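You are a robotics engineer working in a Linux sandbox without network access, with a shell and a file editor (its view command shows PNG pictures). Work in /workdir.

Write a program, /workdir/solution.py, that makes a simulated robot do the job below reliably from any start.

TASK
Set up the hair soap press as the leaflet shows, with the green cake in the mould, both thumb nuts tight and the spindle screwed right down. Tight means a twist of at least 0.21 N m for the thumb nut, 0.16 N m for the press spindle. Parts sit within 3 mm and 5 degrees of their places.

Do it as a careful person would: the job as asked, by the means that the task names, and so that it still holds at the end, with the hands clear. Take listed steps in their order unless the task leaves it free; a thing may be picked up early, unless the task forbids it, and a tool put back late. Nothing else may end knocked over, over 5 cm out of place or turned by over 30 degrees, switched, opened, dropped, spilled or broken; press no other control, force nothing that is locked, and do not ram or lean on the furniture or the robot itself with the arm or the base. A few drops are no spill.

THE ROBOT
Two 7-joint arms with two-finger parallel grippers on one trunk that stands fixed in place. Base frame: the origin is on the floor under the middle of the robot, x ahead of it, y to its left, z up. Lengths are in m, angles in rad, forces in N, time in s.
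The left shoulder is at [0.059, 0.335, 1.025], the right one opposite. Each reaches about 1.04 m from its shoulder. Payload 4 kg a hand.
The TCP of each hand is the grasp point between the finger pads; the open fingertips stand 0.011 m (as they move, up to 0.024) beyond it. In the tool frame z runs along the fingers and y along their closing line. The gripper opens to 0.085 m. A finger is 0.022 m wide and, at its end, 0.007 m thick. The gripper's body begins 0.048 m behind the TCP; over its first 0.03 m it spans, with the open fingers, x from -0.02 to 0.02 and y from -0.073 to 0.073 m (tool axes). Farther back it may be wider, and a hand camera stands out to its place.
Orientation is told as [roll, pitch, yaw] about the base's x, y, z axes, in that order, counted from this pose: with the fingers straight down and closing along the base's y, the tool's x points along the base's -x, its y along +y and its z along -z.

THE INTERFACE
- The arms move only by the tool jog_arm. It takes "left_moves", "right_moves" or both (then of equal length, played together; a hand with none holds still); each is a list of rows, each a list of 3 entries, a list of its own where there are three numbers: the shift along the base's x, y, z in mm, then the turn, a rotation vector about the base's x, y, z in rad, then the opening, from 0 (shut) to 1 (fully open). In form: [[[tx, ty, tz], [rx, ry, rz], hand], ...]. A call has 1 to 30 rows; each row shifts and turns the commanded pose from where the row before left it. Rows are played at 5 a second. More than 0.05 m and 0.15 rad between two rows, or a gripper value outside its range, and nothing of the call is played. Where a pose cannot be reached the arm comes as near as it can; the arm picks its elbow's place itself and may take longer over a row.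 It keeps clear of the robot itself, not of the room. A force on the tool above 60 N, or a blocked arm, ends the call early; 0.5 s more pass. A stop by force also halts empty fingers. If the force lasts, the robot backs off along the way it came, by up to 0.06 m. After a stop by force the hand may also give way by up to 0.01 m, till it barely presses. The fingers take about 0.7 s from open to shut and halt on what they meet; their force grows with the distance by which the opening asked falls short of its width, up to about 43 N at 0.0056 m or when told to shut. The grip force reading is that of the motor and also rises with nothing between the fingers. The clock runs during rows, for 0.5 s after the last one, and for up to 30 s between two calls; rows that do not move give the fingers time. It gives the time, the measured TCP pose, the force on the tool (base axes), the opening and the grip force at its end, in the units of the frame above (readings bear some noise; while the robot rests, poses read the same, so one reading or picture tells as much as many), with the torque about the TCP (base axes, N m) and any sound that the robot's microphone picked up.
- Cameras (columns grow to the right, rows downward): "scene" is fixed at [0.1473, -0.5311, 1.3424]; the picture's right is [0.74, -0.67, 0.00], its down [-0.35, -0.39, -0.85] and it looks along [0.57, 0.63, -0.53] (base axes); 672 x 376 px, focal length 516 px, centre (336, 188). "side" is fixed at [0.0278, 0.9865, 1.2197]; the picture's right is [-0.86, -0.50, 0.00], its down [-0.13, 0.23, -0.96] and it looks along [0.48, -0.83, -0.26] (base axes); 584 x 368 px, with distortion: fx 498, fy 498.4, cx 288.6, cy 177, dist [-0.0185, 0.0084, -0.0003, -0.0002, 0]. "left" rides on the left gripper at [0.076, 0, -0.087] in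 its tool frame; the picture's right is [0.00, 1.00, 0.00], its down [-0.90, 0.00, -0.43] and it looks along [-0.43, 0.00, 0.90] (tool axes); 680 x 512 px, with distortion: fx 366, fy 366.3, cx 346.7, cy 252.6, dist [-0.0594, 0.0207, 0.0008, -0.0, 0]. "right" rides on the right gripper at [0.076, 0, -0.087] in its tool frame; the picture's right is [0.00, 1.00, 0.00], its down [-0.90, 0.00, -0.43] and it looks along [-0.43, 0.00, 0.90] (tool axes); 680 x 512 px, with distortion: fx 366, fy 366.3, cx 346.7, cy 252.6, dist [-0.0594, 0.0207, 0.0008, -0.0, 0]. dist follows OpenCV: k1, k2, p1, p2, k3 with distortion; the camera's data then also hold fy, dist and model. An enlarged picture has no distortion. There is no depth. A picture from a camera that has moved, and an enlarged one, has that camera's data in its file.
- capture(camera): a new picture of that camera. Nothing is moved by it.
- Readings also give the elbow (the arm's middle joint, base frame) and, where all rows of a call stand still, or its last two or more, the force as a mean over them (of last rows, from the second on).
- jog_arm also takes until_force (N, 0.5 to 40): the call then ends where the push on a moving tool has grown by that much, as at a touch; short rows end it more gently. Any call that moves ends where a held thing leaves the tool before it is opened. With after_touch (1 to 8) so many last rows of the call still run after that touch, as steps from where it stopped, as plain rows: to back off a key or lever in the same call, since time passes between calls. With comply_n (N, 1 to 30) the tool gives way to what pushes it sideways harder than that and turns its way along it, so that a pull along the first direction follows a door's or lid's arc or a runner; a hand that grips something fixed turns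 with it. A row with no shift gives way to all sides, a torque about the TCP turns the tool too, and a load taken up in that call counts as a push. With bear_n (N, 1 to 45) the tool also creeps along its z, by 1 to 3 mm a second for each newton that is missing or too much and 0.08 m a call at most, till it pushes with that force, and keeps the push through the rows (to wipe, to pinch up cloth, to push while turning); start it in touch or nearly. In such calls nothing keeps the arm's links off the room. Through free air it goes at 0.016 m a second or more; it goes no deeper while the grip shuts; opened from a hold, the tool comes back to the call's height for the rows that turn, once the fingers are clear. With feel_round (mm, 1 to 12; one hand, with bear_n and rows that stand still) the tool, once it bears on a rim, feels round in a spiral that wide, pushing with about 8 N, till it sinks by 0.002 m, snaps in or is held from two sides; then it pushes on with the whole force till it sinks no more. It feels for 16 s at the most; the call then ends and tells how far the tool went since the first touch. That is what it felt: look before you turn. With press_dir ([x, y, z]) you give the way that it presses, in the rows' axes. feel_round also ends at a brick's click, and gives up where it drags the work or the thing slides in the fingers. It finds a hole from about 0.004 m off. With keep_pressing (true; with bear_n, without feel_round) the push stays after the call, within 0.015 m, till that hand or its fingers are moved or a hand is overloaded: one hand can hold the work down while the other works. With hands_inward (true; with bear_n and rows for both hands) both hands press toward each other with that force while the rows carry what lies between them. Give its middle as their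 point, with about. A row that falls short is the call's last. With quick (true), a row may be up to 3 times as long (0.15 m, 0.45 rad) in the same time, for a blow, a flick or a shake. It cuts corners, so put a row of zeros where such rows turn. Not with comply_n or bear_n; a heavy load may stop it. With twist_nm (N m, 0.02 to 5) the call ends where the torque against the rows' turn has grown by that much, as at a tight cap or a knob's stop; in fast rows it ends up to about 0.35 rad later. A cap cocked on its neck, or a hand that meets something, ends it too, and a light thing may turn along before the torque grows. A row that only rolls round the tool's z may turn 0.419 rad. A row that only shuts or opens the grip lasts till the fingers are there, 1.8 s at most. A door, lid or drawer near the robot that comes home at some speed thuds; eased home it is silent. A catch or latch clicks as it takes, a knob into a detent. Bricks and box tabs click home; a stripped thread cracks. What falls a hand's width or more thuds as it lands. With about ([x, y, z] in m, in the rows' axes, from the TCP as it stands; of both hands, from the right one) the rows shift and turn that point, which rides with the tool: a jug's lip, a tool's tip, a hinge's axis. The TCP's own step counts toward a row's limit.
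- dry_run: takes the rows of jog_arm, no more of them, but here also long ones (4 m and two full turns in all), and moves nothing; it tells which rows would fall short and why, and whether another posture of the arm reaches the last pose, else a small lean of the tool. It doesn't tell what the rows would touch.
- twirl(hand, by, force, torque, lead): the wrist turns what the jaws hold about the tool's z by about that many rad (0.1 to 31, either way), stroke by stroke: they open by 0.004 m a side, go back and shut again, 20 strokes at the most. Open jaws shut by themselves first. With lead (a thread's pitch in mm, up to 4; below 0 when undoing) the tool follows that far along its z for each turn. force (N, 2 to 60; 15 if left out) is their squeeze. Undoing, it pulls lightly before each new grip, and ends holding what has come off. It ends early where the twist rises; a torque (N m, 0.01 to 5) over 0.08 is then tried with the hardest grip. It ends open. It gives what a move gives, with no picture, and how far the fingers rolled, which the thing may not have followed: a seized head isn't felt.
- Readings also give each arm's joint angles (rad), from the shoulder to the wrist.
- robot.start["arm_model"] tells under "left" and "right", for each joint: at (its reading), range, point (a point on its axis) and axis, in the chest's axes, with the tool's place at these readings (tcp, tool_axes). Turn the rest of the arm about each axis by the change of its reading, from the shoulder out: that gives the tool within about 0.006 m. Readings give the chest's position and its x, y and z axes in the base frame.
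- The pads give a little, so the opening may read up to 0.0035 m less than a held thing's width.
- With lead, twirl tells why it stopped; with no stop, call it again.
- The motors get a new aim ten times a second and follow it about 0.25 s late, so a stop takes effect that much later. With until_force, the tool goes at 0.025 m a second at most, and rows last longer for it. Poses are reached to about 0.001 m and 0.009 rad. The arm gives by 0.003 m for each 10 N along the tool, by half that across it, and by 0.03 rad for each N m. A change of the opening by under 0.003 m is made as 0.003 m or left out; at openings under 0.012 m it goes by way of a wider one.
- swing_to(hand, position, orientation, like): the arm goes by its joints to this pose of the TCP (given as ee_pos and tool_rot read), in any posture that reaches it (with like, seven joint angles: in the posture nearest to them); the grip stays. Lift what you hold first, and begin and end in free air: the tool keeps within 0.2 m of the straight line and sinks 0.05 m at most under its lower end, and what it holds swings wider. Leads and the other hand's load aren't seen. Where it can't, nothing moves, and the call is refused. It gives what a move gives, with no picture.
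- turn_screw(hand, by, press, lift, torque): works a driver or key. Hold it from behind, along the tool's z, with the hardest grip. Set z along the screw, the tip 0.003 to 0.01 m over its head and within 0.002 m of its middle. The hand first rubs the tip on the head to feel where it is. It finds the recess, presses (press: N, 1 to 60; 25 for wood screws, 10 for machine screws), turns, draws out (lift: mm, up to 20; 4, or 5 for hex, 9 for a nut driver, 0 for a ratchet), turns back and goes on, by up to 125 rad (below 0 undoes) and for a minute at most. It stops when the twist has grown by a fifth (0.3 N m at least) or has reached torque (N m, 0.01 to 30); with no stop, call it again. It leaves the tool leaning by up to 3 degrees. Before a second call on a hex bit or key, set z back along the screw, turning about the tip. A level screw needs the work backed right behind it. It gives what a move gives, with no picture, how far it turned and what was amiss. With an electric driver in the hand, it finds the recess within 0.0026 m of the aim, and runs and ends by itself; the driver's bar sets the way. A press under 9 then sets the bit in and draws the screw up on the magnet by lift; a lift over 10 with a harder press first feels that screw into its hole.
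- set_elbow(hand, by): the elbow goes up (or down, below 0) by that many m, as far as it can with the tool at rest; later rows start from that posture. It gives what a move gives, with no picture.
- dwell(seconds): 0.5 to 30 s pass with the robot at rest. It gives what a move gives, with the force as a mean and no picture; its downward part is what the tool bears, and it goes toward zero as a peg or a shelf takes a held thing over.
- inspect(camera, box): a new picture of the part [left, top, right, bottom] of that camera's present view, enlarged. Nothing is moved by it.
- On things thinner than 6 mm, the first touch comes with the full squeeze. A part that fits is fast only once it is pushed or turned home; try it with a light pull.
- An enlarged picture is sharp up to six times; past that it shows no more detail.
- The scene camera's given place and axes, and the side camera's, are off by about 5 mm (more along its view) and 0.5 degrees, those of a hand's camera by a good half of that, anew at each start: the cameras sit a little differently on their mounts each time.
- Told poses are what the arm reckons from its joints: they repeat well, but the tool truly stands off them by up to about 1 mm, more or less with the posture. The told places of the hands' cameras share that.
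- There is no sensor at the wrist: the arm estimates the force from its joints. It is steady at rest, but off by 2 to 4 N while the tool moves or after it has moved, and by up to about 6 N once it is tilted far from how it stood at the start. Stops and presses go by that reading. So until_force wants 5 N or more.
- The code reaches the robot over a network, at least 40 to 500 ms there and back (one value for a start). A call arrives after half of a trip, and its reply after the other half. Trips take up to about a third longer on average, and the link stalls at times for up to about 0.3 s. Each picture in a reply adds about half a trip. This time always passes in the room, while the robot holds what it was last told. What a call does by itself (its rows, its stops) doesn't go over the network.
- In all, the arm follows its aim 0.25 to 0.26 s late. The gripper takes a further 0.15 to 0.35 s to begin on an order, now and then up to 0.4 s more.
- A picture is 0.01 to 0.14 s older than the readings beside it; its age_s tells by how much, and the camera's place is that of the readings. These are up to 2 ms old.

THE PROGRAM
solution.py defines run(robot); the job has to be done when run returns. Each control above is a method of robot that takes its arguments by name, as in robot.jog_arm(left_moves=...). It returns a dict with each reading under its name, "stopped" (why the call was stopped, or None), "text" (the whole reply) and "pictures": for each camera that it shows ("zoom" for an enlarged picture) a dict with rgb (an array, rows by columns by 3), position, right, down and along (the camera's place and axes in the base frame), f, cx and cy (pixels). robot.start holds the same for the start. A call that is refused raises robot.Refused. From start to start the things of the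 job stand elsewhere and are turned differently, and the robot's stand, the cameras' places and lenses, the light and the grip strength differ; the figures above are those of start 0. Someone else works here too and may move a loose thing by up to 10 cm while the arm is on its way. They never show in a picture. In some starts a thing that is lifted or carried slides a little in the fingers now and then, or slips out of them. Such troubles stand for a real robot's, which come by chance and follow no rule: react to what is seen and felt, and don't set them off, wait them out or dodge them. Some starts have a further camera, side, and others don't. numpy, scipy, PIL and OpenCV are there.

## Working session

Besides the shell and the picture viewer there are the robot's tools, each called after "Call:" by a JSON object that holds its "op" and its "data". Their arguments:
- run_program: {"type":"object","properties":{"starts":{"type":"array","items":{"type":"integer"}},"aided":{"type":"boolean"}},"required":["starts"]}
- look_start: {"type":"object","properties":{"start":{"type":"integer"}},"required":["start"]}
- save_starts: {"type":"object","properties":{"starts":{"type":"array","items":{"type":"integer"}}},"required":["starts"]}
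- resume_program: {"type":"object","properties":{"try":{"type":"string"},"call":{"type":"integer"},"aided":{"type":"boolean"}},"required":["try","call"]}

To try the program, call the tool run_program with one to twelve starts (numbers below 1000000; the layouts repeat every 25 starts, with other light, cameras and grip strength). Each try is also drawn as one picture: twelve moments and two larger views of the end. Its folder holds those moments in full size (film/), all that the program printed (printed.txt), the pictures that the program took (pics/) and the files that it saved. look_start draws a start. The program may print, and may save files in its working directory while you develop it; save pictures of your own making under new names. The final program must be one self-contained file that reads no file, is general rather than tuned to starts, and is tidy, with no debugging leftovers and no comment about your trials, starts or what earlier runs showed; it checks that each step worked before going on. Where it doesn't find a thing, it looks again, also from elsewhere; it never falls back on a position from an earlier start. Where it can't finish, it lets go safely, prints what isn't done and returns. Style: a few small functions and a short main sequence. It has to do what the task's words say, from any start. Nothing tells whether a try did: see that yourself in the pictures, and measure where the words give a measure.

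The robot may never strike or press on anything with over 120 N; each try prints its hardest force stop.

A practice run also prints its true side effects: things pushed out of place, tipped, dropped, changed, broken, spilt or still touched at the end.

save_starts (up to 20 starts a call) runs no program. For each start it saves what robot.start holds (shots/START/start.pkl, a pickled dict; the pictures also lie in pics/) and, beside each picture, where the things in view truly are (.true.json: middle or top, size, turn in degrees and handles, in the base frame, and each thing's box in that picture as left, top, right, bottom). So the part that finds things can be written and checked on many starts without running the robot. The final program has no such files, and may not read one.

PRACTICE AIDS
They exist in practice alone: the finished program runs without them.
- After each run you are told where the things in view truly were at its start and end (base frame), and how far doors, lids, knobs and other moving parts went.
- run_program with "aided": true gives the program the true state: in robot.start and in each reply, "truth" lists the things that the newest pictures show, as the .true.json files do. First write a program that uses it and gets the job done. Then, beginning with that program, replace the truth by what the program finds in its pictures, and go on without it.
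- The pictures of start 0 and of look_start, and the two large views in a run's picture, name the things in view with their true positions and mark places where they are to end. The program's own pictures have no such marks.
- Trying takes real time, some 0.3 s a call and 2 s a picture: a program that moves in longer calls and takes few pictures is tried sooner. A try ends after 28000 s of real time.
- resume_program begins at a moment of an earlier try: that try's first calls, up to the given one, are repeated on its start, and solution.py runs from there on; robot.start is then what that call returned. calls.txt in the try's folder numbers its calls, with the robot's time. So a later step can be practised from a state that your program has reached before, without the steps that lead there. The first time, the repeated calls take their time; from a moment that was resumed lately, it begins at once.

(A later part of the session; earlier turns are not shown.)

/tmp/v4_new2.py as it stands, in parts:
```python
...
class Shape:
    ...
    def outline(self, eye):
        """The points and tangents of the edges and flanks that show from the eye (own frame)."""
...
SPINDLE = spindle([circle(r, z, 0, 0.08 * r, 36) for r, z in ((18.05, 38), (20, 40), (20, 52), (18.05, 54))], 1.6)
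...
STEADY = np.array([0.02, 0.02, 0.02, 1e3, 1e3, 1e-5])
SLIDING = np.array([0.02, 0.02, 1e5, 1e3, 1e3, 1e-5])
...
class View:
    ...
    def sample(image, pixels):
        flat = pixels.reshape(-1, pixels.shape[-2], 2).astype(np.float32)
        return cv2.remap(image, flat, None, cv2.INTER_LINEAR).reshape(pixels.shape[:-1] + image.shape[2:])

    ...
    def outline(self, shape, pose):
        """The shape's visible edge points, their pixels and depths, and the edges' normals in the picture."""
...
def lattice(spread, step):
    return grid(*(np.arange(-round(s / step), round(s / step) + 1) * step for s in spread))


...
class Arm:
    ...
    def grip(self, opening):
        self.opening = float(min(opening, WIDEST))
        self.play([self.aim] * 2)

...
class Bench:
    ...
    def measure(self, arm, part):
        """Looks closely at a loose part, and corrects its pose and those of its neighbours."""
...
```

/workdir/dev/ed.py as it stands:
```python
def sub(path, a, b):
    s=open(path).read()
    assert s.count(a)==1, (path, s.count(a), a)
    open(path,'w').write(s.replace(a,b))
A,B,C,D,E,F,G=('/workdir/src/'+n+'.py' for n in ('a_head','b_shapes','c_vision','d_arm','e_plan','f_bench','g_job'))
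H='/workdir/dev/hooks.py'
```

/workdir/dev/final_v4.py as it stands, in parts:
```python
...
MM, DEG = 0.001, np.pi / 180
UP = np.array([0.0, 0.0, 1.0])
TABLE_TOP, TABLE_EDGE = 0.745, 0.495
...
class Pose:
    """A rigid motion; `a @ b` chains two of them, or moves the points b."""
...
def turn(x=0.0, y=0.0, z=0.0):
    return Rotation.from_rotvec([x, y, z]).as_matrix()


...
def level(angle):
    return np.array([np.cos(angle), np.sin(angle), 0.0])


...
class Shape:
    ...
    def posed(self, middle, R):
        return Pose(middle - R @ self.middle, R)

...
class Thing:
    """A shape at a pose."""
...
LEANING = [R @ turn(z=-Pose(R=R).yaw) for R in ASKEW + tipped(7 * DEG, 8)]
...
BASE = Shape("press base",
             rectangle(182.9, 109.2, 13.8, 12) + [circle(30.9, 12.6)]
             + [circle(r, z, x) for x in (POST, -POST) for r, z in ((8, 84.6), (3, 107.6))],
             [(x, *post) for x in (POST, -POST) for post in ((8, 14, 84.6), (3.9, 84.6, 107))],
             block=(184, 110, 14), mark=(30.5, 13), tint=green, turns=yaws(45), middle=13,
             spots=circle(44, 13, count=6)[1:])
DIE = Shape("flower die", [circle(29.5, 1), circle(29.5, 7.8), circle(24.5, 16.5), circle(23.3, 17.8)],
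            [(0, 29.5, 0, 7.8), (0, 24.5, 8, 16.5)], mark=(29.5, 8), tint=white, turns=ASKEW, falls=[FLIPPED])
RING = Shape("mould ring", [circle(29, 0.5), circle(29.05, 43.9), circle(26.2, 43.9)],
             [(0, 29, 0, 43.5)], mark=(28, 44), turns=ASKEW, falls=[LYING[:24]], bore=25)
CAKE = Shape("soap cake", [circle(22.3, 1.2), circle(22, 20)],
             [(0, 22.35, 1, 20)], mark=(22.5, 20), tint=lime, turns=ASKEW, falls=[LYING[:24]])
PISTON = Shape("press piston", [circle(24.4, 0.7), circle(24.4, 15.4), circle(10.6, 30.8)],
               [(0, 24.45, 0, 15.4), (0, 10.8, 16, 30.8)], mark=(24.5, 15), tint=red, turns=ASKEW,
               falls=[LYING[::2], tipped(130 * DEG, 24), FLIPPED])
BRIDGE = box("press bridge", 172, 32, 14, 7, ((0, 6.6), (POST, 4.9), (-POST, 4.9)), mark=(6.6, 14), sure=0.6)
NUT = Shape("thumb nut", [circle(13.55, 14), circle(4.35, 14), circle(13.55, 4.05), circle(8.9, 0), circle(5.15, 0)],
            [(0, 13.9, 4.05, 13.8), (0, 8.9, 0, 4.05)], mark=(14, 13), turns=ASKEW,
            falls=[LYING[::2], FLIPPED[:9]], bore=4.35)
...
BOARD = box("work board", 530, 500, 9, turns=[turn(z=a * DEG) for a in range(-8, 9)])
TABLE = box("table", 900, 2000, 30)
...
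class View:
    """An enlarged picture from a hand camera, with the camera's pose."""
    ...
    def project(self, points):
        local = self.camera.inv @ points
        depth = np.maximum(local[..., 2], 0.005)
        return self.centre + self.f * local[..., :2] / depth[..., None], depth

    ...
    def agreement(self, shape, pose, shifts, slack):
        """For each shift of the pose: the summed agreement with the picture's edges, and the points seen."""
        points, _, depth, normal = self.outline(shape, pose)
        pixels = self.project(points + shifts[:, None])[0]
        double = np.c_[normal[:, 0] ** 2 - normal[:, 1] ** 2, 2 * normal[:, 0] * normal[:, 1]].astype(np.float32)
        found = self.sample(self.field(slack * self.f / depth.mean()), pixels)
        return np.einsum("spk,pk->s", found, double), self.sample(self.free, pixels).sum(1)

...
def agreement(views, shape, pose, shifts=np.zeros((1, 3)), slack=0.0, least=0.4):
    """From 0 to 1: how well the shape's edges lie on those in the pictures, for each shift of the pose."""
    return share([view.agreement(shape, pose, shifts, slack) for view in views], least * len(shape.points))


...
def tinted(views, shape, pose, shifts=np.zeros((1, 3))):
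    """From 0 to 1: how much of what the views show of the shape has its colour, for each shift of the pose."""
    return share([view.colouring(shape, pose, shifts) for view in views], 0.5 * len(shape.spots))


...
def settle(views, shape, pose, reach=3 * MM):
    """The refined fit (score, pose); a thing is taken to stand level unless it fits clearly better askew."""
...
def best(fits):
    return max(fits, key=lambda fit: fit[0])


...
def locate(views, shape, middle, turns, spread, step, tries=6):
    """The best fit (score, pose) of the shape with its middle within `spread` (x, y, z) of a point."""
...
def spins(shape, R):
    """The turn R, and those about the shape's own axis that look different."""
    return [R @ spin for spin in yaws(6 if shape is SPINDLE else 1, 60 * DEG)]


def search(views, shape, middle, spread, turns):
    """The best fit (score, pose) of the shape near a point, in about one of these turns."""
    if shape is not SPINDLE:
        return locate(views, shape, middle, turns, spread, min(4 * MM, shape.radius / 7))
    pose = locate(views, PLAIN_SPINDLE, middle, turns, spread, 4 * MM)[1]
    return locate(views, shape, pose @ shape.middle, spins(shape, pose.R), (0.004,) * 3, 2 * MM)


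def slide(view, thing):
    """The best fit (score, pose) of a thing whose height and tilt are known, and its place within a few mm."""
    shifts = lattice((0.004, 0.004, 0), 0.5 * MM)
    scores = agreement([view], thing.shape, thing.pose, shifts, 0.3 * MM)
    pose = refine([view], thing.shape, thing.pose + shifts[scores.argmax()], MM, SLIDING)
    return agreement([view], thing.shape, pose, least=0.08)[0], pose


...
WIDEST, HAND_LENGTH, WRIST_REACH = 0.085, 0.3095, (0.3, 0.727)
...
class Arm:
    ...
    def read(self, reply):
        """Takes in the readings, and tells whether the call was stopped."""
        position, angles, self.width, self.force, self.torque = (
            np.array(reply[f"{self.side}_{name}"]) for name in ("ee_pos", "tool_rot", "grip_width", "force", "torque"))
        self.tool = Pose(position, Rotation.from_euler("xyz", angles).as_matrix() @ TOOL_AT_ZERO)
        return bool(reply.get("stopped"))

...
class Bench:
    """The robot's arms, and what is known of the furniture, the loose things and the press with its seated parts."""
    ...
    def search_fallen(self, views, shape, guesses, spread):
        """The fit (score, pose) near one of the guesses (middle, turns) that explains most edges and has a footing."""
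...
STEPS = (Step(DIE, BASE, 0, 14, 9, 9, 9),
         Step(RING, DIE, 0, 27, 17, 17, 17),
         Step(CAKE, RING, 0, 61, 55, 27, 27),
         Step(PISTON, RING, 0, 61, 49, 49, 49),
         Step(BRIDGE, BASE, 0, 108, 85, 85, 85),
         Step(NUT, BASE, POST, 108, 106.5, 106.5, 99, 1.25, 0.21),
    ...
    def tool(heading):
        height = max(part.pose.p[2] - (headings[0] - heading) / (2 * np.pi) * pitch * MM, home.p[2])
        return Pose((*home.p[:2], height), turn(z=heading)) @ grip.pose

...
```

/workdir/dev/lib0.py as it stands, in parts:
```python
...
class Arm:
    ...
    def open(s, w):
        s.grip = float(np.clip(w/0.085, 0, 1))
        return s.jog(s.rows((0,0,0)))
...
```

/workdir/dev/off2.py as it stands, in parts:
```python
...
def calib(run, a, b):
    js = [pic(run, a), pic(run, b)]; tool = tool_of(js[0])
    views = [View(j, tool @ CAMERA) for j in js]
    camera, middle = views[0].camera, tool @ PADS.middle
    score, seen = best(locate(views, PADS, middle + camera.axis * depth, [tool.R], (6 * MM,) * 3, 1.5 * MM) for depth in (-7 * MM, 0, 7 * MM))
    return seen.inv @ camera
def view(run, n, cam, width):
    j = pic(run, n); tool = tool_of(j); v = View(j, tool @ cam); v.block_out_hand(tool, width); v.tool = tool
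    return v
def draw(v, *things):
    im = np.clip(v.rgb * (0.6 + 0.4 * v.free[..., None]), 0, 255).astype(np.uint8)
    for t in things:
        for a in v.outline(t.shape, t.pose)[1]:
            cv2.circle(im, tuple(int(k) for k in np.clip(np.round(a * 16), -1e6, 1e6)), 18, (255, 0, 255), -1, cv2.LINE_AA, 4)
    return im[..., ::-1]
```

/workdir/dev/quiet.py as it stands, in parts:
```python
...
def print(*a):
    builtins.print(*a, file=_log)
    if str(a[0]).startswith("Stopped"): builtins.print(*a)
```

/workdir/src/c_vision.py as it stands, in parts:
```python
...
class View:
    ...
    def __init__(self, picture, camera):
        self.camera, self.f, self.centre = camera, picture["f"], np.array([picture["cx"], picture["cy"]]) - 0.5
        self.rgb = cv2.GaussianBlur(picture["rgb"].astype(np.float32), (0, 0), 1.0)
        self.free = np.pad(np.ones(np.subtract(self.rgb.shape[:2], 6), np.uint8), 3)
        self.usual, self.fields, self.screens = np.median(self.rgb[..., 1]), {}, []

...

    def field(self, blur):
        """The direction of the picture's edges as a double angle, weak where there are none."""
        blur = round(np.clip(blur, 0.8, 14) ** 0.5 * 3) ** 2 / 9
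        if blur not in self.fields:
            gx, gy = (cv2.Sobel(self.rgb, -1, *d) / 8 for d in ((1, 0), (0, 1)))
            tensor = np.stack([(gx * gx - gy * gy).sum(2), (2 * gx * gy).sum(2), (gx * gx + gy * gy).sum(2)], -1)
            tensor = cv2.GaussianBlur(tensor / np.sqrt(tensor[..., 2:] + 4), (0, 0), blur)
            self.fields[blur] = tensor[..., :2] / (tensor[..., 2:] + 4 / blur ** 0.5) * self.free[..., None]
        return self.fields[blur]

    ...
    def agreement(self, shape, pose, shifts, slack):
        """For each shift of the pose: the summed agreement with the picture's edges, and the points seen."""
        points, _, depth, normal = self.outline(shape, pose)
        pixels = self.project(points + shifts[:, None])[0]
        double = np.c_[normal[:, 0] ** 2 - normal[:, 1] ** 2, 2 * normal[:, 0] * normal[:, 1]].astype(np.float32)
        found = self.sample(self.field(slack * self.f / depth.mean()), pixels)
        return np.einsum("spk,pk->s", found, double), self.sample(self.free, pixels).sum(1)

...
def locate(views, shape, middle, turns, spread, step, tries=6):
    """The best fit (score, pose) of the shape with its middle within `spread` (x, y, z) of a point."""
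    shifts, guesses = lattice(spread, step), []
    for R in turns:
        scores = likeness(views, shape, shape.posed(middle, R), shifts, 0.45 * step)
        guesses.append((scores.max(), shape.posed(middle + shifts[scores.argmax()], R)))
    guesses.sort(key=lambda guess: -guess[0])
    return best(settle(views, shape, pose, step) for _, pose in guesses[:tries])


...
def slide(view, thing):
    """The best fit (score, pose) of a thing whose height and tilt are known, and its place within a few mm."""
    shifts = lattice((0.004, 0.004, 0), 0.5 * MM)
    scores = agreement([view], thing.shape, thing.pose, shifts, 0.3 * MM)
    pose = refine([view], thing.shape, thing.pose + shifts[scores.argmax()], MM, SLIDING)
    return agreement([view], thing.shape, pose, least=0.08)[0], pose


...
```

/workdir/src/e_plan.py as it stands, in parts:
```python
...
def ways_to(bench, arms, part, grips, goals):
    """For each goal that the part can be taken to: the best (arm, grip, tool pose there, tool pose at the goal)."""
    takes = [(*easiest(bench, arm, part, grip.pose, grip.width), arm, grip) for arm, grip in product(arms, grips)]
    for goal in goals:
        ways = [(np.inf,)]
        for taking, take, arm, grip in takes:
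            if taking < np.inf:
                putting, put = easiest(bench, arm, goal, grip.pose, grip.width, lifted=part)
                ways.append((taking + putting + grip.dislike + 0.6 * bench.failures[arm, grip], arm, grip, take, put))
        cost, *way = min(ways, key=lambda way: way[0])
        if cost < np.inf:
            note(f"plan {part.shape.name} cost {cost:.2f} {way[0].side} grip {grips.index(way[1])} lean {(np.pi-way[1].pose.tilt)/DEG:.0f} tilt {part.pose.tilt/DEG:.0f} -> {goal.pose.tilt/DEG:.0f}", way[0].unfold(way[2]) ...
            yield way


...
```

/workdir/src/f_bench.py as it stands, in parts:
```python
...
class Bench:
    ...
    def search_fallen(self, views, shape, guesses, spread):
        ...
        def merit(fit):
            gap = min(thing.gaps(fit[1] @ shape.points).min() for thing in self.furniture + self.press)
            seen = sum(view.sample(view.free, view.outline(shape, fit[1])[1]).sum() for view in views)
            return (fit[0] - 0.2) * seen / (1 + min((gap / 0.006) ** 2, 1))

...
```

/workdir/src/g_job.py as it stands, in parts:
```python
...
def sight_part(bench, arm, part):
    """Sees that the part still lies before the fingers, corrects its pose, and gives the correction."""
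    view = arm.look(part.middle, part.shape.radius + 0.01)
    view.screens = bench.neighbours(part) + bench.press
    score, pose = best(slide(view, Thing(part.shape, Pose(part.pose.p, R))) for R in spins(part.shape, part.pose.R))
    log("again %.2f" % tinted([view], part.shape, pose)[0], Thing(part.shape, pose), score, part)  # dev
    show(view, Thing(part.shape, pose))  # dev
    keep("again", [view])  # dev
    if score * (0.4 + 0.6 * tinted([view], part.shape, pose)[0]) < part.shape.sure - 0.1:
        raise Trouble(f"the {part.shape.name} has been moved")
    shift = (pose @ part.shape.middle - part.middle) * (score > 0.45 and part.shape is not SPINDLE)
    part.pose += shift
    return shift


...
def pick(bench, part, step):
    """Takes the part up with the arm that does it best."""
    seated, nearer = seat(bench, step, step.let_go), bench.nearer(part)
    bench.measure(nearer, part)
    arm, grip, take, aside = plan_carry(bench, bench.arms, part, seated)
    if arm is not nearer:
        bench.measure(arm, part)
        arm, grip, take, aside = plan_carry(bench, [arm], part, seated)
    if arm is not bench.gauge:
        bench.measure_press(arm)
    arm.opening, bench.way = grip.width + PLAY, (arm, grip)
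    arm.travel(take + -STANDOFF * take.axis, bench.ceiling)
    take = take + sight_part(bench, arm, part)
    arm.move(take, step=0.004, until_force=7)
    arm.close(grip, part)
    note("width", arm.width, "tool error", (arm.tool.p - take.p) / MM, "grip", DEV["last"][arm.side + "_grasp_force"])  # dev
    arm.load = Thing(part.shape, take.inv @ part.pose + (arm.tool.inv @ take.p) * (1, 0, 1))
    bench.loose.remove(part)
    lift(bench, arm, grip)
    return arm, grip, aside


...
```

View /tmp/m1.png

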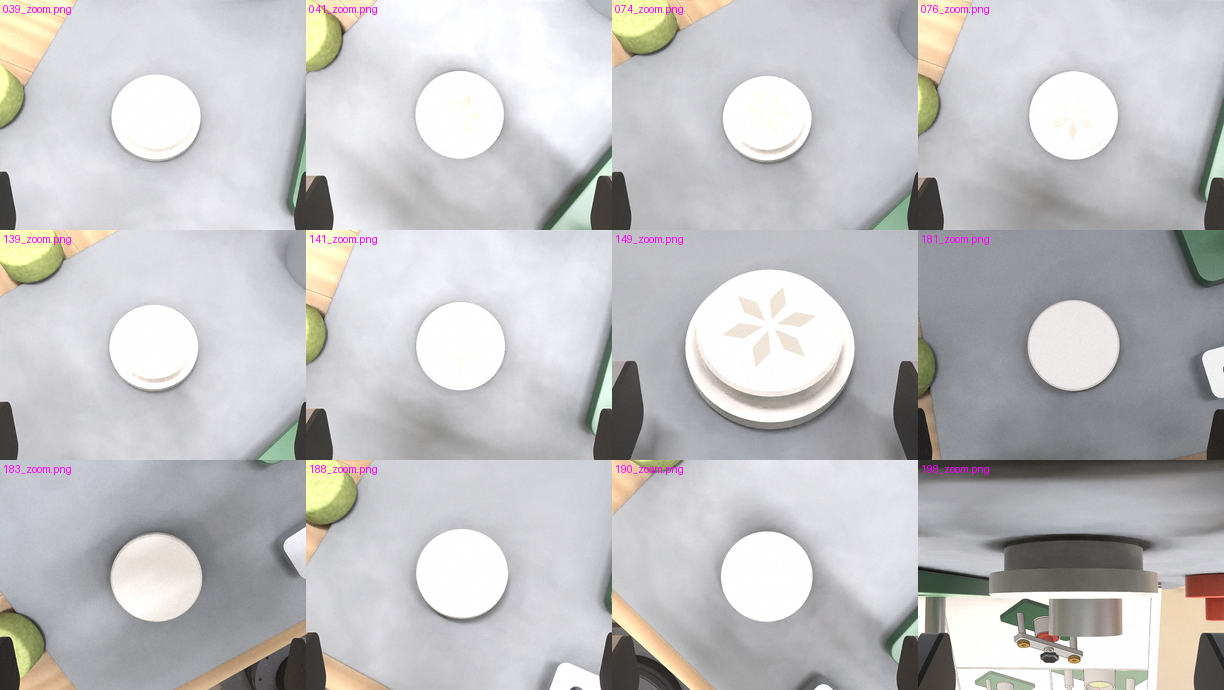

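```bash
cd /workdir; cat > dev/t60.py <<'EOF'
import sys
exec(open('/workdir/dev/off2.py').read())
run = '060_start83'
cams = dict(left=calib(run, 4, 5), right=calib(run, 9, 10))
board = Thing(BOARD, Pose((0.777, -0.078, TABLE_TOP), turn(z=-2 * DEG)))
bench = Bench.__new__(Bench); bench.furniture = [board, Thing(TABLE, Pose((0.94, 0, TABLE_TOP - TABLE.height)))]
bench.press = [Thing(BASE, Pose((0.718, -0.065, 0.754), turn(z=-175 * DEG)))]
def tell(tag, s, p, vs): print(f"  {tag}: {s:.2f} mid {(p @ DIE.middle) / MM} tilt {p.tilt / DEG:.0f} edges {agreement(vs, DIE, p)[0]:.2f} tint {tinted(vs, DIE, p)[0]:.2f}")
for side, ns, mid in (('left', (31, 33), (.648, .08)), ('right', (39, 41), (.648, .08)), ('right', (74, 76), (.648, .08)), ('right', (107, 109), (.648, .08)), ('right', (139, 141), (.648, .08)),
                      ('left', (181, 183), (.602, .075)), ('right', (188, 190), (.602, .075))):
    vs = [view(run, n, cams[side], WIDEST) for n in ns]; m = np.r_[mid, 0.763]
    print(side, ns, 'usual', [int(v.usual) for v in vs])
    tell('upright', *search(vs, DIE, m, (0.02, 0.02, 0.012), DIE.turns), vs)
    tell('flipped', *search(vs, DIE, m, (0.02, 0.02, 0.012), DIE.falls[0]), vs)
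    tell('fallen ', *bench.search_fallen(vs, DIE, product([m], (DIE.turns, *DIE.falls)), (0.02, 0.02, 0.012)), vs)
for n in (198, 242, 276, 315):
    v = view(run, n, cams['right'], 0.071)
    s, p = slide(v, Thing(DIE, DIE.posed(np.array([.602, .075, .763]), turn(x=np.pi))))
    print(n, 'lean', round(180 - v.tool.tilt / DEG), 'usual', v.usual); tell('slide', s, p, [v])
EOF
python3 dev/t60.py dev/final_v4.py
```

```text
left (31, 33) usual [164, 150]
  upright: 0.70 mid [649.03  80.21 763.61] tilt 0 edges 0.70 tint 1.00
  flipped: 0.83 mid [649.04  80.23 754.45] tilt 180 edges 0.83 tint 1.00
  fallen : 0.84 mid [649.03  80.21 763.61] tilt 0 edges 0.70 tint 1.00
right (39, 41) usual [221, 228]
  upright: 0.36 mid [647.96  79.37 772.29] tilt 13 edges 0.39 tint 1.00
  flipped: 0.77 mid [649.33  79.96 754.79] tilt 180 edges 0.77 tint 1.00
  fallen : 0.93 mid [649.33  79.96 754.79] tilt 180 edges 0.77 tint 1.00
right (74, 76) usual [202, 207]
  upright: 0.38 mid [648.84  80.67 763.63] tilt 0 edges 0.38 tint 1.00
  flipped: 0.83 mid [648.85  80.66 754.65] tilt 180 edges 0.83 tint 1.00
  fallen : 0.99 mid [648.85  80.66 754.65] tilt 180 edges 0.83 tint 1.00
right (107, 109) usual [216, 213]
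  upright: 0.38 mid [647.86  79.65 772.14] tilt 13 edges 0.41 tint 1.00
  flipped: 0.83 mid [649.2   80.38 754.58] tilt 180 edges 0.83 tint 1.00
  fallen : 1.00 mid [649.2   80.38 754.58] tilt 180 edges 0.83 tint 1.00
right (139, 141) usual [214, 221]
  upright: 0.35 mid [645.3   80.11 771.84] tilt 27 edges 0.38 tint 1.00
  flipped: 0.82 mid [648.89  80.46 754.79] tilt 180 edges 0.82 tint 1.00
  fallen : 0.99 mid [648.89  80.46 754.79] tilt 180 edges 0.82 tint 1.00
left (181, 183) usual [145, 164]
  upright: 0.41 mid [605.67  76.19 776.39] tilt 17 edges 0.44 tint 1.00
  flipped: 0.86 mid [603.44  75.16 762.68] tilt 180 edges 0.86 tint 1.00
  fallen : 1.03 mid [603.44  75.16 762.68] tilt 180 edges 0.86 tint 1.00
right (188, 190) usual [209, 205]
  upright: 0.34 mid [604.63  73.6  776.89] tilt 17 edges 0.37 tint 1.00
  flipped: 0.85 mid [603.34  75.58 763.11] tilt 180 edges 0.85 tint 1.00
  fallen : 1.02 mid [603.34  75.58 763.11] tilt 180 edges 0.85 tint 1.00
198 lean 60 usual 165.4488
  slide: 0.22 mid [596.57  71.15 763.  ] tilt 180 edges 0.22 tint 0.00
242 lean 60 usual 176.83682
  slide: 0.25 mid [595.02  74.67 763.  ] tilt 180 edges 0.25 tint 0.00
276 lean 60 usual 159.96272
  slide: 0.43 mid [594.24  70.28 763.  ] tilt 180 edges 0.43 tint 0.00
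315 lean 60 usual 139.91841
  slide: 0.45 mid [594.3   70.75 763.  ] tilt 180 edges 0.45 tint 0.00
```

```bash
cd /workdir; cat > dev/expo.py <<'EOF'
import glob, re, numpy as np, sys
from PIL import Image
rows = {}
for f in glob.glob('runs/*/pics/000_left.png') + glob.glob('shots/*/pics/000_left.png'):
    n = int(re.search(r'start(\d+)|shots/(\d+)', f)[0].replace('start', '').replace('shots/', ''))
    if n in rows: continue
    r = []
    for s in ('left', 'right'):
        a = np.array(Image.open(f.replace('left', s)).convert('RGB')).astype(float)
        r += [a.mean(), (a.min(2) > 248).mean()]
    rows[n] = r
for k, side in ((0, 'left'), (2, 'right')):
    o = sorted(rows, key=lambda n: rows[n][k])
    print(side, len(o), 'percentiles', np.percentile([rows[n][k] for n in o], [0, 5, 25, 50, 75, 95, 100]).round())
    print('  dark', [(n, round(rows[n][k])) for n in o[:8]]); print('  bright', [(n, round(rows[n][k]), round(rows[n][k + 1], 2)) for n in o[-10:]])
EOF
python3 dev/expo.py; cat dev/margins.py | head -40
```

```text
left 75 percentiles [ 96. 106. 118. 126. 133. 145. 152.]
  dark [(42, 96), (67, 102), (34, 102), (7, 105), (19, 106), (3, 106), (47, 110), (11, 111)]
  bright [(61, 139, np.float64(0.0)), (2, 141, np.float64(0.0)), (63, 142, np.float64(0.01)), (9, 143, np.float64(0.0)), (6, 143, np.float64(0.01)), (82, 144, np.float64(0.03)), (80, 145, np.float64(0.01)), (8, 145, np.float64(0.01)), (15, 151, np.float64(0.03)), (20, 152, np.float64(0.01))]
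right 75 percentiles [ 93. 104. 114. 121. 128. 150. 173.]
  dark [(23, 93), (65, 94), (76, 98), (48, 104), (0, 105), (67, 105), (81, 106), (10, 107)]
  bright [(68, 137, np.float64(0.0)), (64, 138, np.float64(0.02)), (17, 140, np.float64(0.01)), (62, 141, np.float64(0.01)), (29, 148, np.float64(0.02)), (20, 149, np.float64(0.03)), (2, 151, np.float64(0.02)), (25, 151, np.float64(0.03)), (32, 153, np.float64(0.04)), (83, 173, np.float64(0.07))]
import re, sys, glob, collections, numpy as np
D = collections.defaultdict(list)
for f in sys.argv[1:]:
    for l in open(f):
        m = re.match(r"(survey|measure|base|again [\d.]+|near|ON PRESS) ([a-z ]+) ([\d.-]+) \[.*err \[([^\]]*)\]", l)
        if m:
            e = np.array(m[4].split(), float); tag = m[1].split()[0]; s = float(m[3])
            if tag == "again": s *= 0.4 + 0.6 * float(m[1].split()[1])
            D[tag, m[2], np.linalg.norm(e) < 7].append(s)
        m = re.match(r"load load ([\d.]+) .*width ([\d.]+)", l)
        if m: D["load", "w%.0f" % (round(float(m[2]) * 1000 / 3) * 3), True].append(float(m[1]))
for k in sorted(D, key=lambda k: (k[0], k[1], not k[2])):
    v = np.sort(D[k])
    print(k, len(v), "low", v[:4].round(2), "median %.2f" % np.median(v)) if k[2] else print("     wrong", len(v), "high", v[-4:].round(2))
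```

```bash
cd /workdir
cat > dev/t61.py <<'EOF'
import sys
exec(open('/workdir/dev/off2.py').read())
run = '060_start83'
cam = calib(run, 9, 10); ims = []
die = Thing(DIE, DIE.posed(np.array([.6033, .0756, .7631]), turn(x=np.pi)))
for n in (198, 242, 276, 315):
    v = view(run, n, cam, 0.071)
    ray = die.middle - v.camera.p
    s, p = slide(v, die); s2, p2 = settle([v], DIE, die.pose, 2 * MM)
    print(n, 'elev %.0f dist %.0f' % (np.arcsin(-ray[2] / norm(ray)) / DEG, norm(ray) / MM), 'at measured %.2f' % agreement([v], DIE, die.pose)[0], 'slide %.2f' % s, (p @ DIE.middle - die.middle) / MM, 'settle %.2f' % agreement([v], DIE, p2)[0], (p2 @ DIE.middle - die.middle) / MM)
    ims.append(cv2.resize(draw(v, die), (600, 450)))
cv2.imwrite('/tmp/m1.png', np.vstack([np.hstack(ims[:2]), np.hstack(ims[2:])]))
EOF
python3 dev/t61.py dev/final_v4.py
python3 - <<'EOF'
import re, glob, collections, numpy as np
D = collections.defaultdict(list)
for f in glob.glob('/workdir/runs/0[3-5]*/printed.txt') + glob.glob('/workdir/runs/0[3-5]*/log.txt'):
    for l in open(f):
        m = re.match(r"again ([\d.]+) ([a-z ]+) ([\d.-]+) \[.*err \[([^\]]*)\]", l)
        if m: D[m[2], np.linalg.norm(np.array(m[4].split(), float)) < 7].append((float(m[3]), float(m[1]), f.split('/')[3]))
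for k in sorted(D):
    v = sorted(D[k]); print(k, len(v), 'low' if k[1] else 'WRONG high', v[:4] if k[1] else v[-4:])
EOF
```

```text
198 elev 4 dist 153 at measured 0.14 slide 0.17 [-6.51 -3.05 -0.  ] settle 0.56 [-0.4  -0.34 -1.22]
242 elev 3 dist 152 at measured 0.14 slide 0.17 [-6.57 -3.57 -0.  ] settle 0.59 [-0.05 -0.41 -1.19]
276 elev 3 dist 153 at measured 0.11 slide 0.32 [-8.81 -5.14 -0.  ] settle 0.49 [-3.26 -3.52 -0.66]
315 elev 4 dist 152 at measured 0.10 slide 0.40 [-9.6  -5.01 -0.  ] settle 0.56 [-5.83 -4.02 -0.54]
('flower die', np.False_) 4 WRONG high [(0.04, 0.0, '037_start6'), (0.35, 1.0, '042_start9'), (0.35, 1.0, '042_start9'), (0.39, 1.0, '042_start9')]
('flower die', np.True_) 62 low [(0.14, 1.0, '057_start71'), (0.47, 1.0, '032_start4'), (0.48, 1.0, '044_start4'), (0.52, 1.0, '032_start4')]
('mould ring', np.False_) 2 WRONG high [(-0.0, 1.0, '032_start5'), (0.05, 1.0, '054_start44')]
('mould ring', np.True_) 40 low [(0.36, 1.0, '043_start12'), (0.55, 1.0, '054_start49'), (0.57, 1.0, '044_start54'), (0.58, 1.0, '054_start48')]
('press bridge', np.True_) 38 low [(0.84, 1.0, '044_start4'), (0.85, 1.0, '037_start2'), (0.85, 1.0, '043_start12'), (0.85, 1.0, '049_start4')]
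('press piston', np.True_) 41 low [(0.51, 1.0, '044_start54'), (0.58, 1.0, '054_start49'), (0.59, 1.0, '039_start11'), (0.59, 1.0, '054_start43')]
('press spindle', np.False_) 1 WRONG high [(0.34, 0.5, '054_start49')]
('press spindle', np.True_) 42 low [(0.16, 0.0, '031_start0'), (0.22, 0.88, '049_start56'), (0.26, 0.0, '031_start0'), (0.26, 1.0, '036_start5')]
('soap cake', np.True_) 42 low [(0.57, 1.0, '054_start45'), (0.59, 1.0, '054_start46'), (0.59, 1.0, '054_start48'), (0.6, 1.0, '032_start4')]
('thumb nut', np.False_) 2 WRONG high [(0.01, 1.0, '054_start40'), (0.03, 1.0, '054_start41')]
('thumb nut', np.True_) 99 low [(0.02, 1.0, '054_start43'), (0.2, 1.0, '054_start47'), (0.22, 1.0, '054_start43'), (0.41, 1.0, '054_start47')]
```

View /tmp/m1.png

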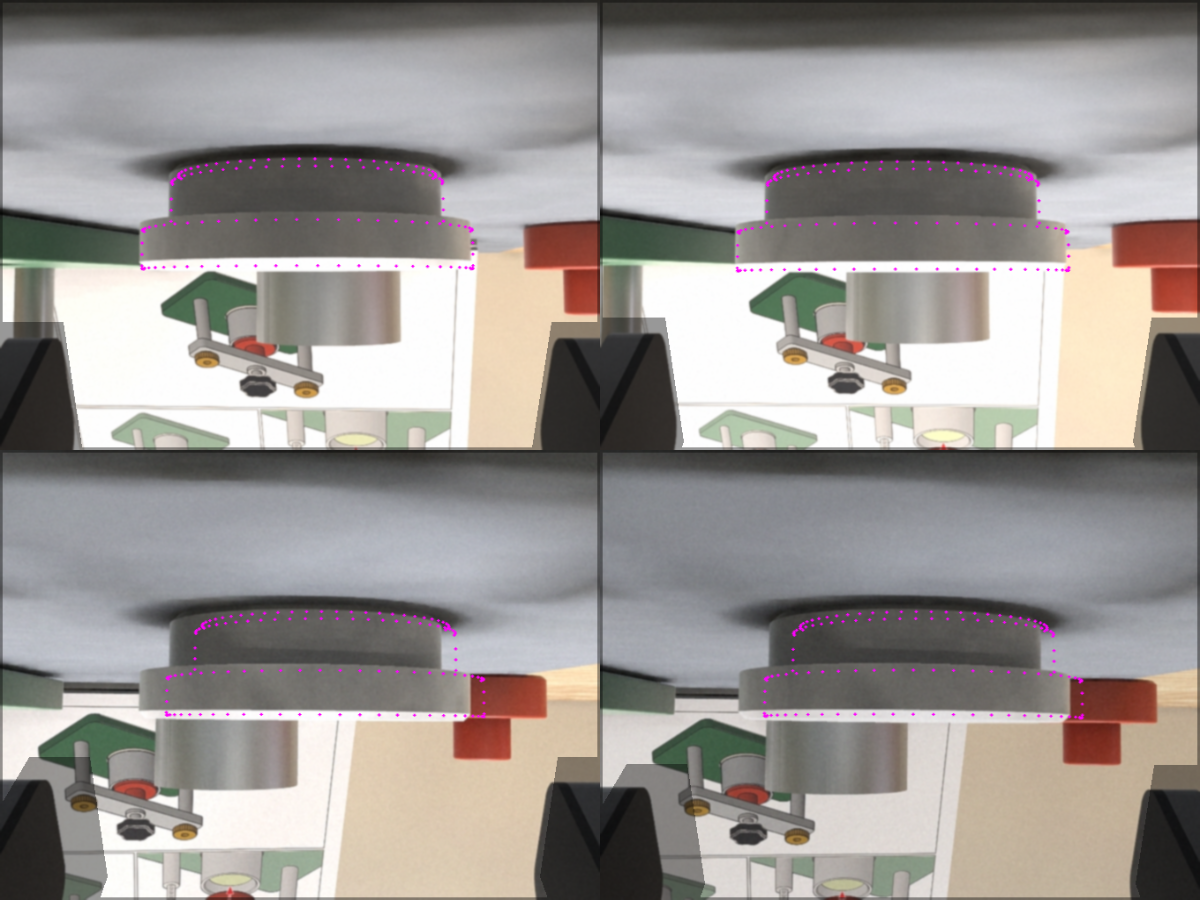

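```bash
cd /workdir; cat > dev/e_burnt.py <<'EOF'
from ed import *
sub(C, '''        self.usual, self.fields, self.screens =''', '''        self.burnt = cv2.erode(np.uint8(self.rgb.min(2) > 245), np.ones((5, 5)))
        self.usual, self.fields, self.screens =''')
sub(C, '''    def field(self, blur):''', '''    def seen(self, pixels):
        """How many of the pixels could show an edge; those that are burnt out to white count for little."""
        return (self.sample(self.free, pixels) * (1 - 0.75 * self.sample(self.burnt, pixels))).sum(-1)

    def field(self, blur):''')
sub(C, '''found, double), self.sample(self.free, pixels).sum(1)''', '''found, double), self.seen(pixels)''')
sub(F, '''sum(view.sample(view.free, view.outline(shape, fit[1])[1]).sum() for view in views)''',
       '''sum(view.seen(view.outline(shape, fit[1])[1]) for view in views)''')
sub(C, '''    """The best fit (score, pose) of a thing whose height and tilt are known, and its place within a few mm."""
    shifts = lattice((0.004, 0.004, 0), 0.5 * MM)
''', '''    """The best fit (score, pose) of a thing that is known within a few mm; seen from above, it keeps its height."""
    ray = thing.middle - view.camera.p
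    plane, stiffness = (np.eye(3), SLIDING) if -ray[2] / norm(ray) > np.sin(25 * DEG) else (view.camera.R, STEADY)
    shifts = lattice((0.004, 0.004, 0), 0.5 * MM) @ plane.T
''')
sub(C, '''shifts[scores.argmax()], MM, SLIDING)''', '''shifts[scores.argmax()], MM, stiffness)''')
sub(G, '''    if score * (0.4 + 0.6 * tinted([view], part.shape, pose)[0]) < part.shape.sure - 0.1:
''', '''    if part.shape is SPINDLE:  # its edges are faint, but it is black from every side
        score *= 0.4 + 0.6 * tinted([view], SPINDLE, pose)[0]
    if score < part.shape.sure - 0.1:
''')
sub(G, '''    if arm is not nearer:
        bench.measure(arm, part)
''', '''    if arm is not nearer:
        bench.way = arm, grip
        bench.measure(arm, part)
''')
sub(E, '''                ways.append((taking + putting + grip.dislike + 0.6 * bench.failures[arm, grip], arm, grip, take, put))
''', '''                distrust = 0.3 * sum(bench.failures[arm, other] for other in grips + [grip])
                ways.append((taking + putting + grip.dislike + distrust, arm, grip, take, put))
''')
EOF
cd dev; PYTHONPATH=. python3 e_burnt.py; cd ..; cat src/[a-z]_*.py | grep -v '# dev$' > /tmp/v5.py
python3 - <<'EOF'
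import numpy as np
from PIL import Image
for n in (39, 41, 74, 143, 176):
    a = np.array(Image.open(f'/workdir/runs/060_start83/pics/{n:03d}_zoom.png').convert('RGB')); h, w = a.shape[:2]
    print(n, a.shape, a[h//2-20:h//2+20, w//2-20:w//2+20].reshape(-1,3).mean(0).round(), 'burnt share %.2f' % (a.min(2) > 245).mean())
EOF
python3 dev/t60.py /tmp/v5.py; python3 dev/t61.py /tmp/v5.py
```

```text
39 (513, 680, 3) [254. 254. 254.] burnt share 0.08
41 (513, 680, 3) [254. 254. 252.] burnt share 0.27
74 (513, 680, 3) [254. 254. 251.] burnt share 0.07
143 (513, 680, 3) [184. 226. 195.] burnt share 0.40
176 (513, 680, 3) [249. 250. 252.] burnt share 0.33
left (31, 33) usual [164, 150]
  upright: 0.70 mid [649.03  80.21 763.59] tilt 0 edges 0.70 tint 1.00
  flipped: 0.83 mid [649.04  80.23 754.45] tilt 180 edges 0.83 tint 1.00
  fallen : 0.84 mid [649.03  80.21 763.59] tilt 0 edges 0.70 tint 1.00
right (39, 41) usual [221, 228]
  upright: 0.55 mid [650.37  81.61 767.  ] tilt 16 edges 0.60 tint 1.00
  flipped: 0.77 mid [649.34  79.96 754.82] tilt 180 edges 0.77 tint 1.00
  fallen : 0.92 mid [649.34  79.96 754.82] tilt 180 edges 0.77 tint 1.00
right (74, 76) usual [202, 207]
  upright: 0.64 mid [648.91  80.65 763.53] tilt 0 edges 0.64 tint 1.00
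  flipped: 0.82 mid [648.85  80.66 754.63] tilt 180 edges 0.82 tint 1.00
  fallen : 0.77 mid [648.91  80.65 763.53] tilt 0 edges 0.64 tint 1.00
right (107, 109) usual [216, 213]
  upright: 0.64 mid [649.17  80.3  763.68] tilt 0 edges 0.64 tint 1.00
  flipped: 0.83 mid [649.2   80.38 754.58] tilt 180 edges 0.83 tint 1.00
  fallen : 0.77 mid [649.17  80.3  763.68] tilt 0 edges 0.64 tint 1.00
right (139, 141) usual [214, 221]
  upright: 0.62 mid [648.86  80.46 763.81] tilt 0 edges 0.62 tint 1.00
  flipped: 0.83 mid [648.9   80.45 754.84] tilt 180 edges 0.83 tint 1.00
  fallen : 0.75 mid [648.86  80.46 763.81] tilt 0 edges 0.62 tint 1.00
left (181, 183) usual [145, 164]
  upright: 0.41 mid [602.27  73.23 775.21] tilt 16 edges 0.45 tint 1.00
  flipped: 0.86 mid [603.44  75.16 762.68] tilt 180 edges 0.86 tint 1.00
  fallen : 1.03 mid [603.44  75.16 762.68] tilt 180 edges 0.86 tint 1.00
right (188, 190) usual [209, 205]
  upright: 0.56 mid [602.6   80.18 774.07] tilt 28 edges 0.60 tint 1.00
  flipped: 0.85 mid [603.35  75.55 763.15] tilt 180 edges 0.85 tint 1.00
  fallen : 1.02 mid [603.35  75.55 763.15] tilt 180 edges 0.85 tint 1.00
198 lean 60 usual 165.4488
  slide: 0.55 mid [602.85  75.27 761.89] tilt 180 edges 0.55 tint 0.00
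242 lean 60 usual 176.83682
  slide: 0.59 mid [603.12  75.22 761.93] tilt 180 edges 0.59 tint 0.00
276 lean 60 usual 159.96272
  slide: 0.57 mid [597.61  71.23 762.53] tilt 180 edges 0.57 tint 0.00
315 lean 60 usual 139.91841
  slide: 0.56 mid [597.58  71.59 762.55] tilt 180 edges 0.56 tint 0.00
198 elev 4 dist 153 at measured 0.16 slide 0.56 [-0.4  -0.34 -1.22] settle 0.56 [-0.4  -0.34 -1.22]
242 elev 3 dist 152 at measured 0.17 slide 0.59 [-0.11 -0.4  -1.18] settle 0.59 [-0.05 -0.41 -1.19]
276 elev 3 dist 153 at measured 0.11 slide 0.48 [-2.98 -3.47 -0.68] settle 0.49 [-3.26 -3.52 -0.66]
315 elev 4 dist 152 at measured 0.10 slide 0.49 [-3.41 -3.25 -0.68] settle 0.56 [-5.83 -4.02 -0.54]
```

```bash
cd /workdir; cat > dev/e_burnt2.py <<'EOF'
from ed import *
sub(C, '''    guesses.sort(key=lambda guess: -guess[0])
''', '''    guesses[1:] = sorted(guesses[1:], key=lambda guess: -guess[0])  # the first turn is the likeliest, so it is tried
''')
sub(F, '''(1 + min((gap / 0.006) ** 2, 1))''', '''(1 + min(gap / 0.006, 1) ** 2)''')
EOF
cd dev; PYTHONPATH=. python3 e_burnt2.py; cd ..; cat src/[a-z]_*.py | grep -v '# dev$' > /tmp/v5.py
python3 dev/t60.py /tmp/v5.py | grep -v flipped | head -21; sed -n 1,40p dev/hooks.py | cut -c1-230; for t in measure again near load press survey; do echo $t $(ls runs/0[3-5]*/k*_$t.pkl | wc -l); done
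```

```text
left (31, 33) usual [164, 150]
  upright: 0.70 mid [649.03  80.21 763.59] tilt 0 edges 0.70 tint 1.00
  fallen : 0.84 mid [649.03  80.21 763.59] tilt 0 edges 0.70 tint 1.00
right (39, 41) usual [221, 228]
  upright: 0.59 mid [649.25  79.88 764.04] tilt 0 edges 0.59 tint 1.00
  fallen : 0.70 mid [649.25  79.88 764.04] tilt 0 edges 0.59 tint 1.00
right (74, 76) usual [202, 207]
  upright: 0.64 mid [648.91  80.65 763.53] tilt 0 edges 0.64 tint 1.00
  fallen : 0.77 mid [648.91  80.65 763.53] tilt 0 edges 0.64 tint 1.00
right (107, 109) usual [216, 213]
  upright: 0.64 mid [649.18  80.31 763.65] tilt 0 edges 0.64 tint 1.00
  fallen : 0.77 mid [649.18  80.31 763.65] tilt 0 edges 0.64 tint 1.00
right (139, 141) usual [214, 221]
  upright: 0.62 mid [648.86  80.46 763.81] tilt 0 edges 0.62 tint 1.00
  fallen : 0.75 mid [648.86  80.46 763.81] tilt 0 edges 0.62 tint 1.00
left (181, 183) usual [145, 164]
  upright: 0.41 mid [605.67  76.19 776.39] tilt 17 edges 0.44 tint 1.00
  fallen : 1.03 mid [603.44  75.16 762.68] tilt 180 edges 0.86 tint 1.00
right (188, 190) usual [209, 205]
  upright: 0.66 mid [603.37  75.5  772.14] tilt 0 edges 0.66 tint 1.00
  fallen : 1.02 mid [603.35  75.55 763.15] tilt 180 edges 0.85 tint 1.00


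# ---------------------------------------------------------------- dev hooks
import pickle, time
np.set_printoptions(precision=2, suppress=True, linewidth=200)
DEV = dict(truth={}, n=0, last=None, leaf=1.0)
def note(*a):
    print(*a)
def truth_near(shape, c):
    T = DEV["truth"].get(shape.name, [])
    return min(T, key=lambda t: norm(c - t["centre"])) if T else None
def log(tag, thing, score=0, rel=None):
    s = ""
    c = thing.pose @ (UP * thing.shape.height / 2)
    t = truth_near(thing.shape, c)
    if t:
        s = " err %s tilt %d" % (np.round((c - t["centre"]) / MM, 1), t["tilt"])
    if rel is not None:
        s += " rel %s yaw %.2f" % (np.round((rel.pose.inv @ thing.pose.p) / MM, 1), (rel.pose.inv @ thing.pose).yaw / DEG)
    print(tag, thing.shape.name, "%.2f" % score, np.round(c / MM).astype(int), "tilt %.1f" % (thing.pose.tilt / DEG) + s)
def load_log(tag, arm, score, seen):
    held = arm.load
    c = arm.tool @ held.pose @ (UP * held.shape.height / 2)
    t = truth_near(held.shape, c)
    s = " TRUE %s tilt %d vs %.1f" % (arm.tool.R.T @ (t["centre"] - c) / MM, t["tilt"], (arm.tool @ held.pose).tilt / DEG) if t else ""
    print("load", tag, "%.2f" % score, "shift", (seen.middle - held.middle) / MM, "tilt", np.cross(held.pose.axis, seen.pose.axis) / DEG, "width", arm.width, s)
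def true_height(arm, part):
    return ""
def truths():
    b = np.array(DEV['truth']['press base'][0]['centre'])
    print('TRUE', {n.split()[-1]: [np.round((np.array(t['centre']) - b) / MM, 1).tolist() + [t['tilt']] for t in T] for n, T in DEV['truth'].items() if norm((np.array(T[0]['centre']) - b)[:2]) < 0.08})
def work(bench, robot, first, mounted=False):
    for step in STEPS[first:]:
        if not mounted:
            checkpoint(bench, robot); mount(bench, step)
        mounted = False
        if step.pitch:
            checkpoint(bench, robot, "t"); tighten(bench, step)
    for arm in bench.arms: bench.park(arm)
    checkpoint(bench, robot)
measure 568
again 400
near 281
load 382
press 841
survey 187
```

```bash
cd /workdir; cat > dev/t62.py <<'EOF'
"""recorded close views at a gain: misses and ghosts.  usage: SOLUTION GAIN KIND COUNT"""
import sys, pickle, glob, collections, time
exec(open(sys.argv[1]).read())
np.set_printoptions(precision=1, suppress=True, linewidth=200)
gain, kind, count = float(sys.argv[2]), sys.argv[3], int(sys.argv[4])
S = {s.name: s for s in (DIE, RING, CAKE, PISTON, BRIDGE, NUT, SPINDLE)}
def load(f):
    *ds, truth = pickle.load(open(f, 'rb')); vs = []
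    for d in ds:
        rgb = np.minimum(cv2.imdecode(d['rgb'], -1) * gain, 254)
        v = View(dict(rgb=rgb, f=d['f'], cx=d['centre'][0] + .5, cy=d['centre'][1] + .5), Pose(d['p'], d['R']))
        v.rgb = rgb.astype(np.float32); v.free = cv2.imdecode(d['free'], -1); vs.append(v)
    return vs, truth
def yaw_of(t): return next(v for k, v in t.items() if 'turn' in k) * DEG
def posed(s, t): return s.posed(np.array(t['centre']) + s.middle - UP * s.height / 2, turn(z=yaw_of(t)))
files = [f for f in sorted(glob.glob('/workdir/runs/0[3-5]*/k*_%s.pkl' % kind)) if not f.split('/')[3][:3] in ('041', '042', '057', '058', '059')]
rng = np.random.default_rng(0); files = [files[i] for i in rng.permutation(len(files))[:count]]
R, t0 = collections.defaultdict(list), time.time()
for f in files:
    vs, truth = load(f); tag = f[14:-4]; rng = np.random.default_rng(len(R))
    if 'press base' not in truth: continue
    tb = truth['press base'][0]; base = Thing(BASE, Pose((*tb['centre'][:2], 0.754), turn(z=yaw_of(tb))))
    things = [(s, t) for n, s in S.items() for t in truth.get(n, [])]
    on = [Thing(s, posed(s, t)) for s, t in things if abs(base.pose.inv @ t['centre'])[1] < .004 and norm((base.pose.inv @ t['centre'])[:2]) < .075 and t['tilt'] < 3]
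    if kind in ('measure', 'again'):
        off = lambda t: norm(vs[0].project(np.array(t['centre']))[0] - np.array(vs[0].rgb.shape[1::-1]) / 2)
        s, t = min(things, key=lambda st: off(st[1]))
        if off(t) > 45 or t['tilt'] > 2 or s is SPINDLE: continue
        true = posed(s, t); mid = true @ s.middle
        if kind == 'measure':
            sc, p = search(vs, s, mid + rng.normal(0, .003, 3), (.02, .02, .012), [true.R, *s.turns]); need = s.sure
            a = rng.uniform(0, 7); g, gp = search(vs, s, mid + level(a) * (0.045 if s is not BRIDGE else .06), (.02, .02, .012), [true.R, *s.turns])
            if norm(gp @ s.middle - mid) < .004: g = 0
        else:
            sc, p = slide(vs[0], Thing(s, true)); need = s.sure - .1
            g = slide(vs[0], Thing(s, true + level(rng.uniform(0, 7)) * 0.03))[0]
        R[s.name].append((sc, norm(p @ s.middle - mid) / MM, p.tilt / DEG, g, need, tag))
    else:
        for v in vs: v.screens = on
        sc, p = locate(vs, BASE, base.middle + rng.normal(0, .003, 3) * (1, 1, 0), [base.pose.R], (.012, .012, 0), 2 * MM)
        R['base'].append((sc, norm(p.p - base.pose.p) / MM, 0, 0, .25, tag))
        def seek(s, mid, R0):
            up = spins(s, R0)[::2]
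            fit = locate(vs, s, mid, up, (.004, .004, .006), 2 * MM)
            return fit if fit[0] >= .55 else best([fit, locate(vs, s, mid + UP * .02, [a @ b for a in LEANING for b in up], (.012, .012, .02), 4 * MM)])
        if on:
            th = max(on, key=lambda th: [st.shape for st in STEPS].index(th.shape)); sc, q = seek(th.shape, th.middle, th.pose.R); g = 0
            R['on ' + th.shape.name].append((sc, norm(q @ th.shape.middle - th.middle) / MM, q.tilt / DEG, 0, th.shape.sure, tag))
        if len(on) < 8 and len(on) != 6:
            st = STEPS[len(on)]; w = Thing(st.shape, Pose(p @ (st.x * MM, 0, st.rests * MM), p.R)); g, q = seek(st.shape, w.middle, p.R)
            if q.p[2] < p.p[2] + (st.ends - 12) * MM: g = 0
            R['absent ' + st.shape.name].append((1, 0, 0, g, st.shape.sure, tag))
print(sys.argv[1:], '%.0f s' % (time.time() - t0))
for n, rs in sorted(R.items()):
    a = np.array([r[:5] for r in rs]); miss = a[:, 0] < a[:, 4]; wrong = ~miss & ((a[:, 1] > 3.5) | (a[:, 2] > 5)); ghost = a[:, 3] > a[:, 4]
    print('  %-22s n %3d miss %2d wrong %2d ghost %2d | low %.2f err90 %.1f ghost max %.2f' % (n, len(a), miss.sum(), wrong.sum(), ghost.sum(), a[:, 0].min(), np.percentile(a[:, 1], 90), a[:, 3].max()),
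          [r[5] for r, b in zip(rs, wrong | ghost) if b][:2])
EOF
export OMP_NUM_THREADS=1 OPENBLAS_NUM_THREADS=1
( for g in 1 1.4; do timeout 280 python3 dev/t62.py dev/final_v4.py $g measure 170; done > /tmp/a1.txt 2>&1 & ); for g in 1 1.4; do timeout 280 python3 dev/t62.py /tmp/v5.py $g measure 170; done > /tmp/b1.txt 2>&1; sleep 3; cat /tmp/a1.txt /tmp/b1.txt
```

```text
Traceback (most recent call last):
  File "/workdir/dev/t62.py", line 22, in <module>
    tb = truth['press base'][0]; base = Thing(BASE, Pose((*tb['centre'][:2], 0.754), turn(z=yaw_of(tb))))
                                                                                            ~~~~~~^^^^
  File "/workdir/dev/t62.py", line 14, in yaw_of
    def yaw_of(t): return next(v for k, v in t.items() if 'turn' in k) * DEG
                          ~~~~^^^^^^^^^^^^^^^^^^^^^^^^^^^^^^^^^^^^^^^^
StopIteration
Traceback (most recent call last):
  File "/workdir/dev/t62.py", line 22, in <module>
    tb = truth['press base'][0]; base = Thing(BASE, Pose((*tb['centre'][:2], 0.754), turn(z=yaw_of(tb))))
                                                                                            ~~~~~~^^^^
  File "/workdir/dev/t62.py", line 14, in yaw_of
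    def yaw_of(t): return next(v for k, v in t.items() if 'turn' in k) * DEG
                          ~~~~^^^^^^^^^^^^^^^^^^^^^^^^^^^^^^^^^^^^^^^^
StopIteration
Traceback (most recent call last):
  File "/workdir/dev/t62.py", line 22, in <module>
    tb = truth['press base'][0]; base = Thing(BASE, Pose((*tb['centre'][:2], 0.754), turn(z=yaw_of(tb))))
                                                                                            ~~~~~~^^^^
  File "/workdir/dev/t62.py", line 14, in yaw_of
    def yaw_of(t): return next(v for k, v in t.items() if 'turn' in k) * DEG
                          ~~~~^^^^^^^^^^^^^^^^^^^^^^^^^^^^^^^^^^^^^^^^
StopIteration
Traceback (most recent call last):
  File "/workdir/dev/t62.py", line 22, in <module>
    tb = truth['press base'][0]; base = Thing(BASE, Pose((*tb['centre'][:2], 0.754), turn(z=yaw_of(tb))))
                                                                                            ~~~~~~^^^^
  File "/workdir/dev/t62.py", line 14, in yaw_of
    def yaw_of(t): return next(v for k, v in t.items() if 'turn' in k) * DEG
                          ~~~~^^^^^^^^^^^^^^^^^^^^^^^^^^^^^^^^^^^^^^^^
StopIteration
```

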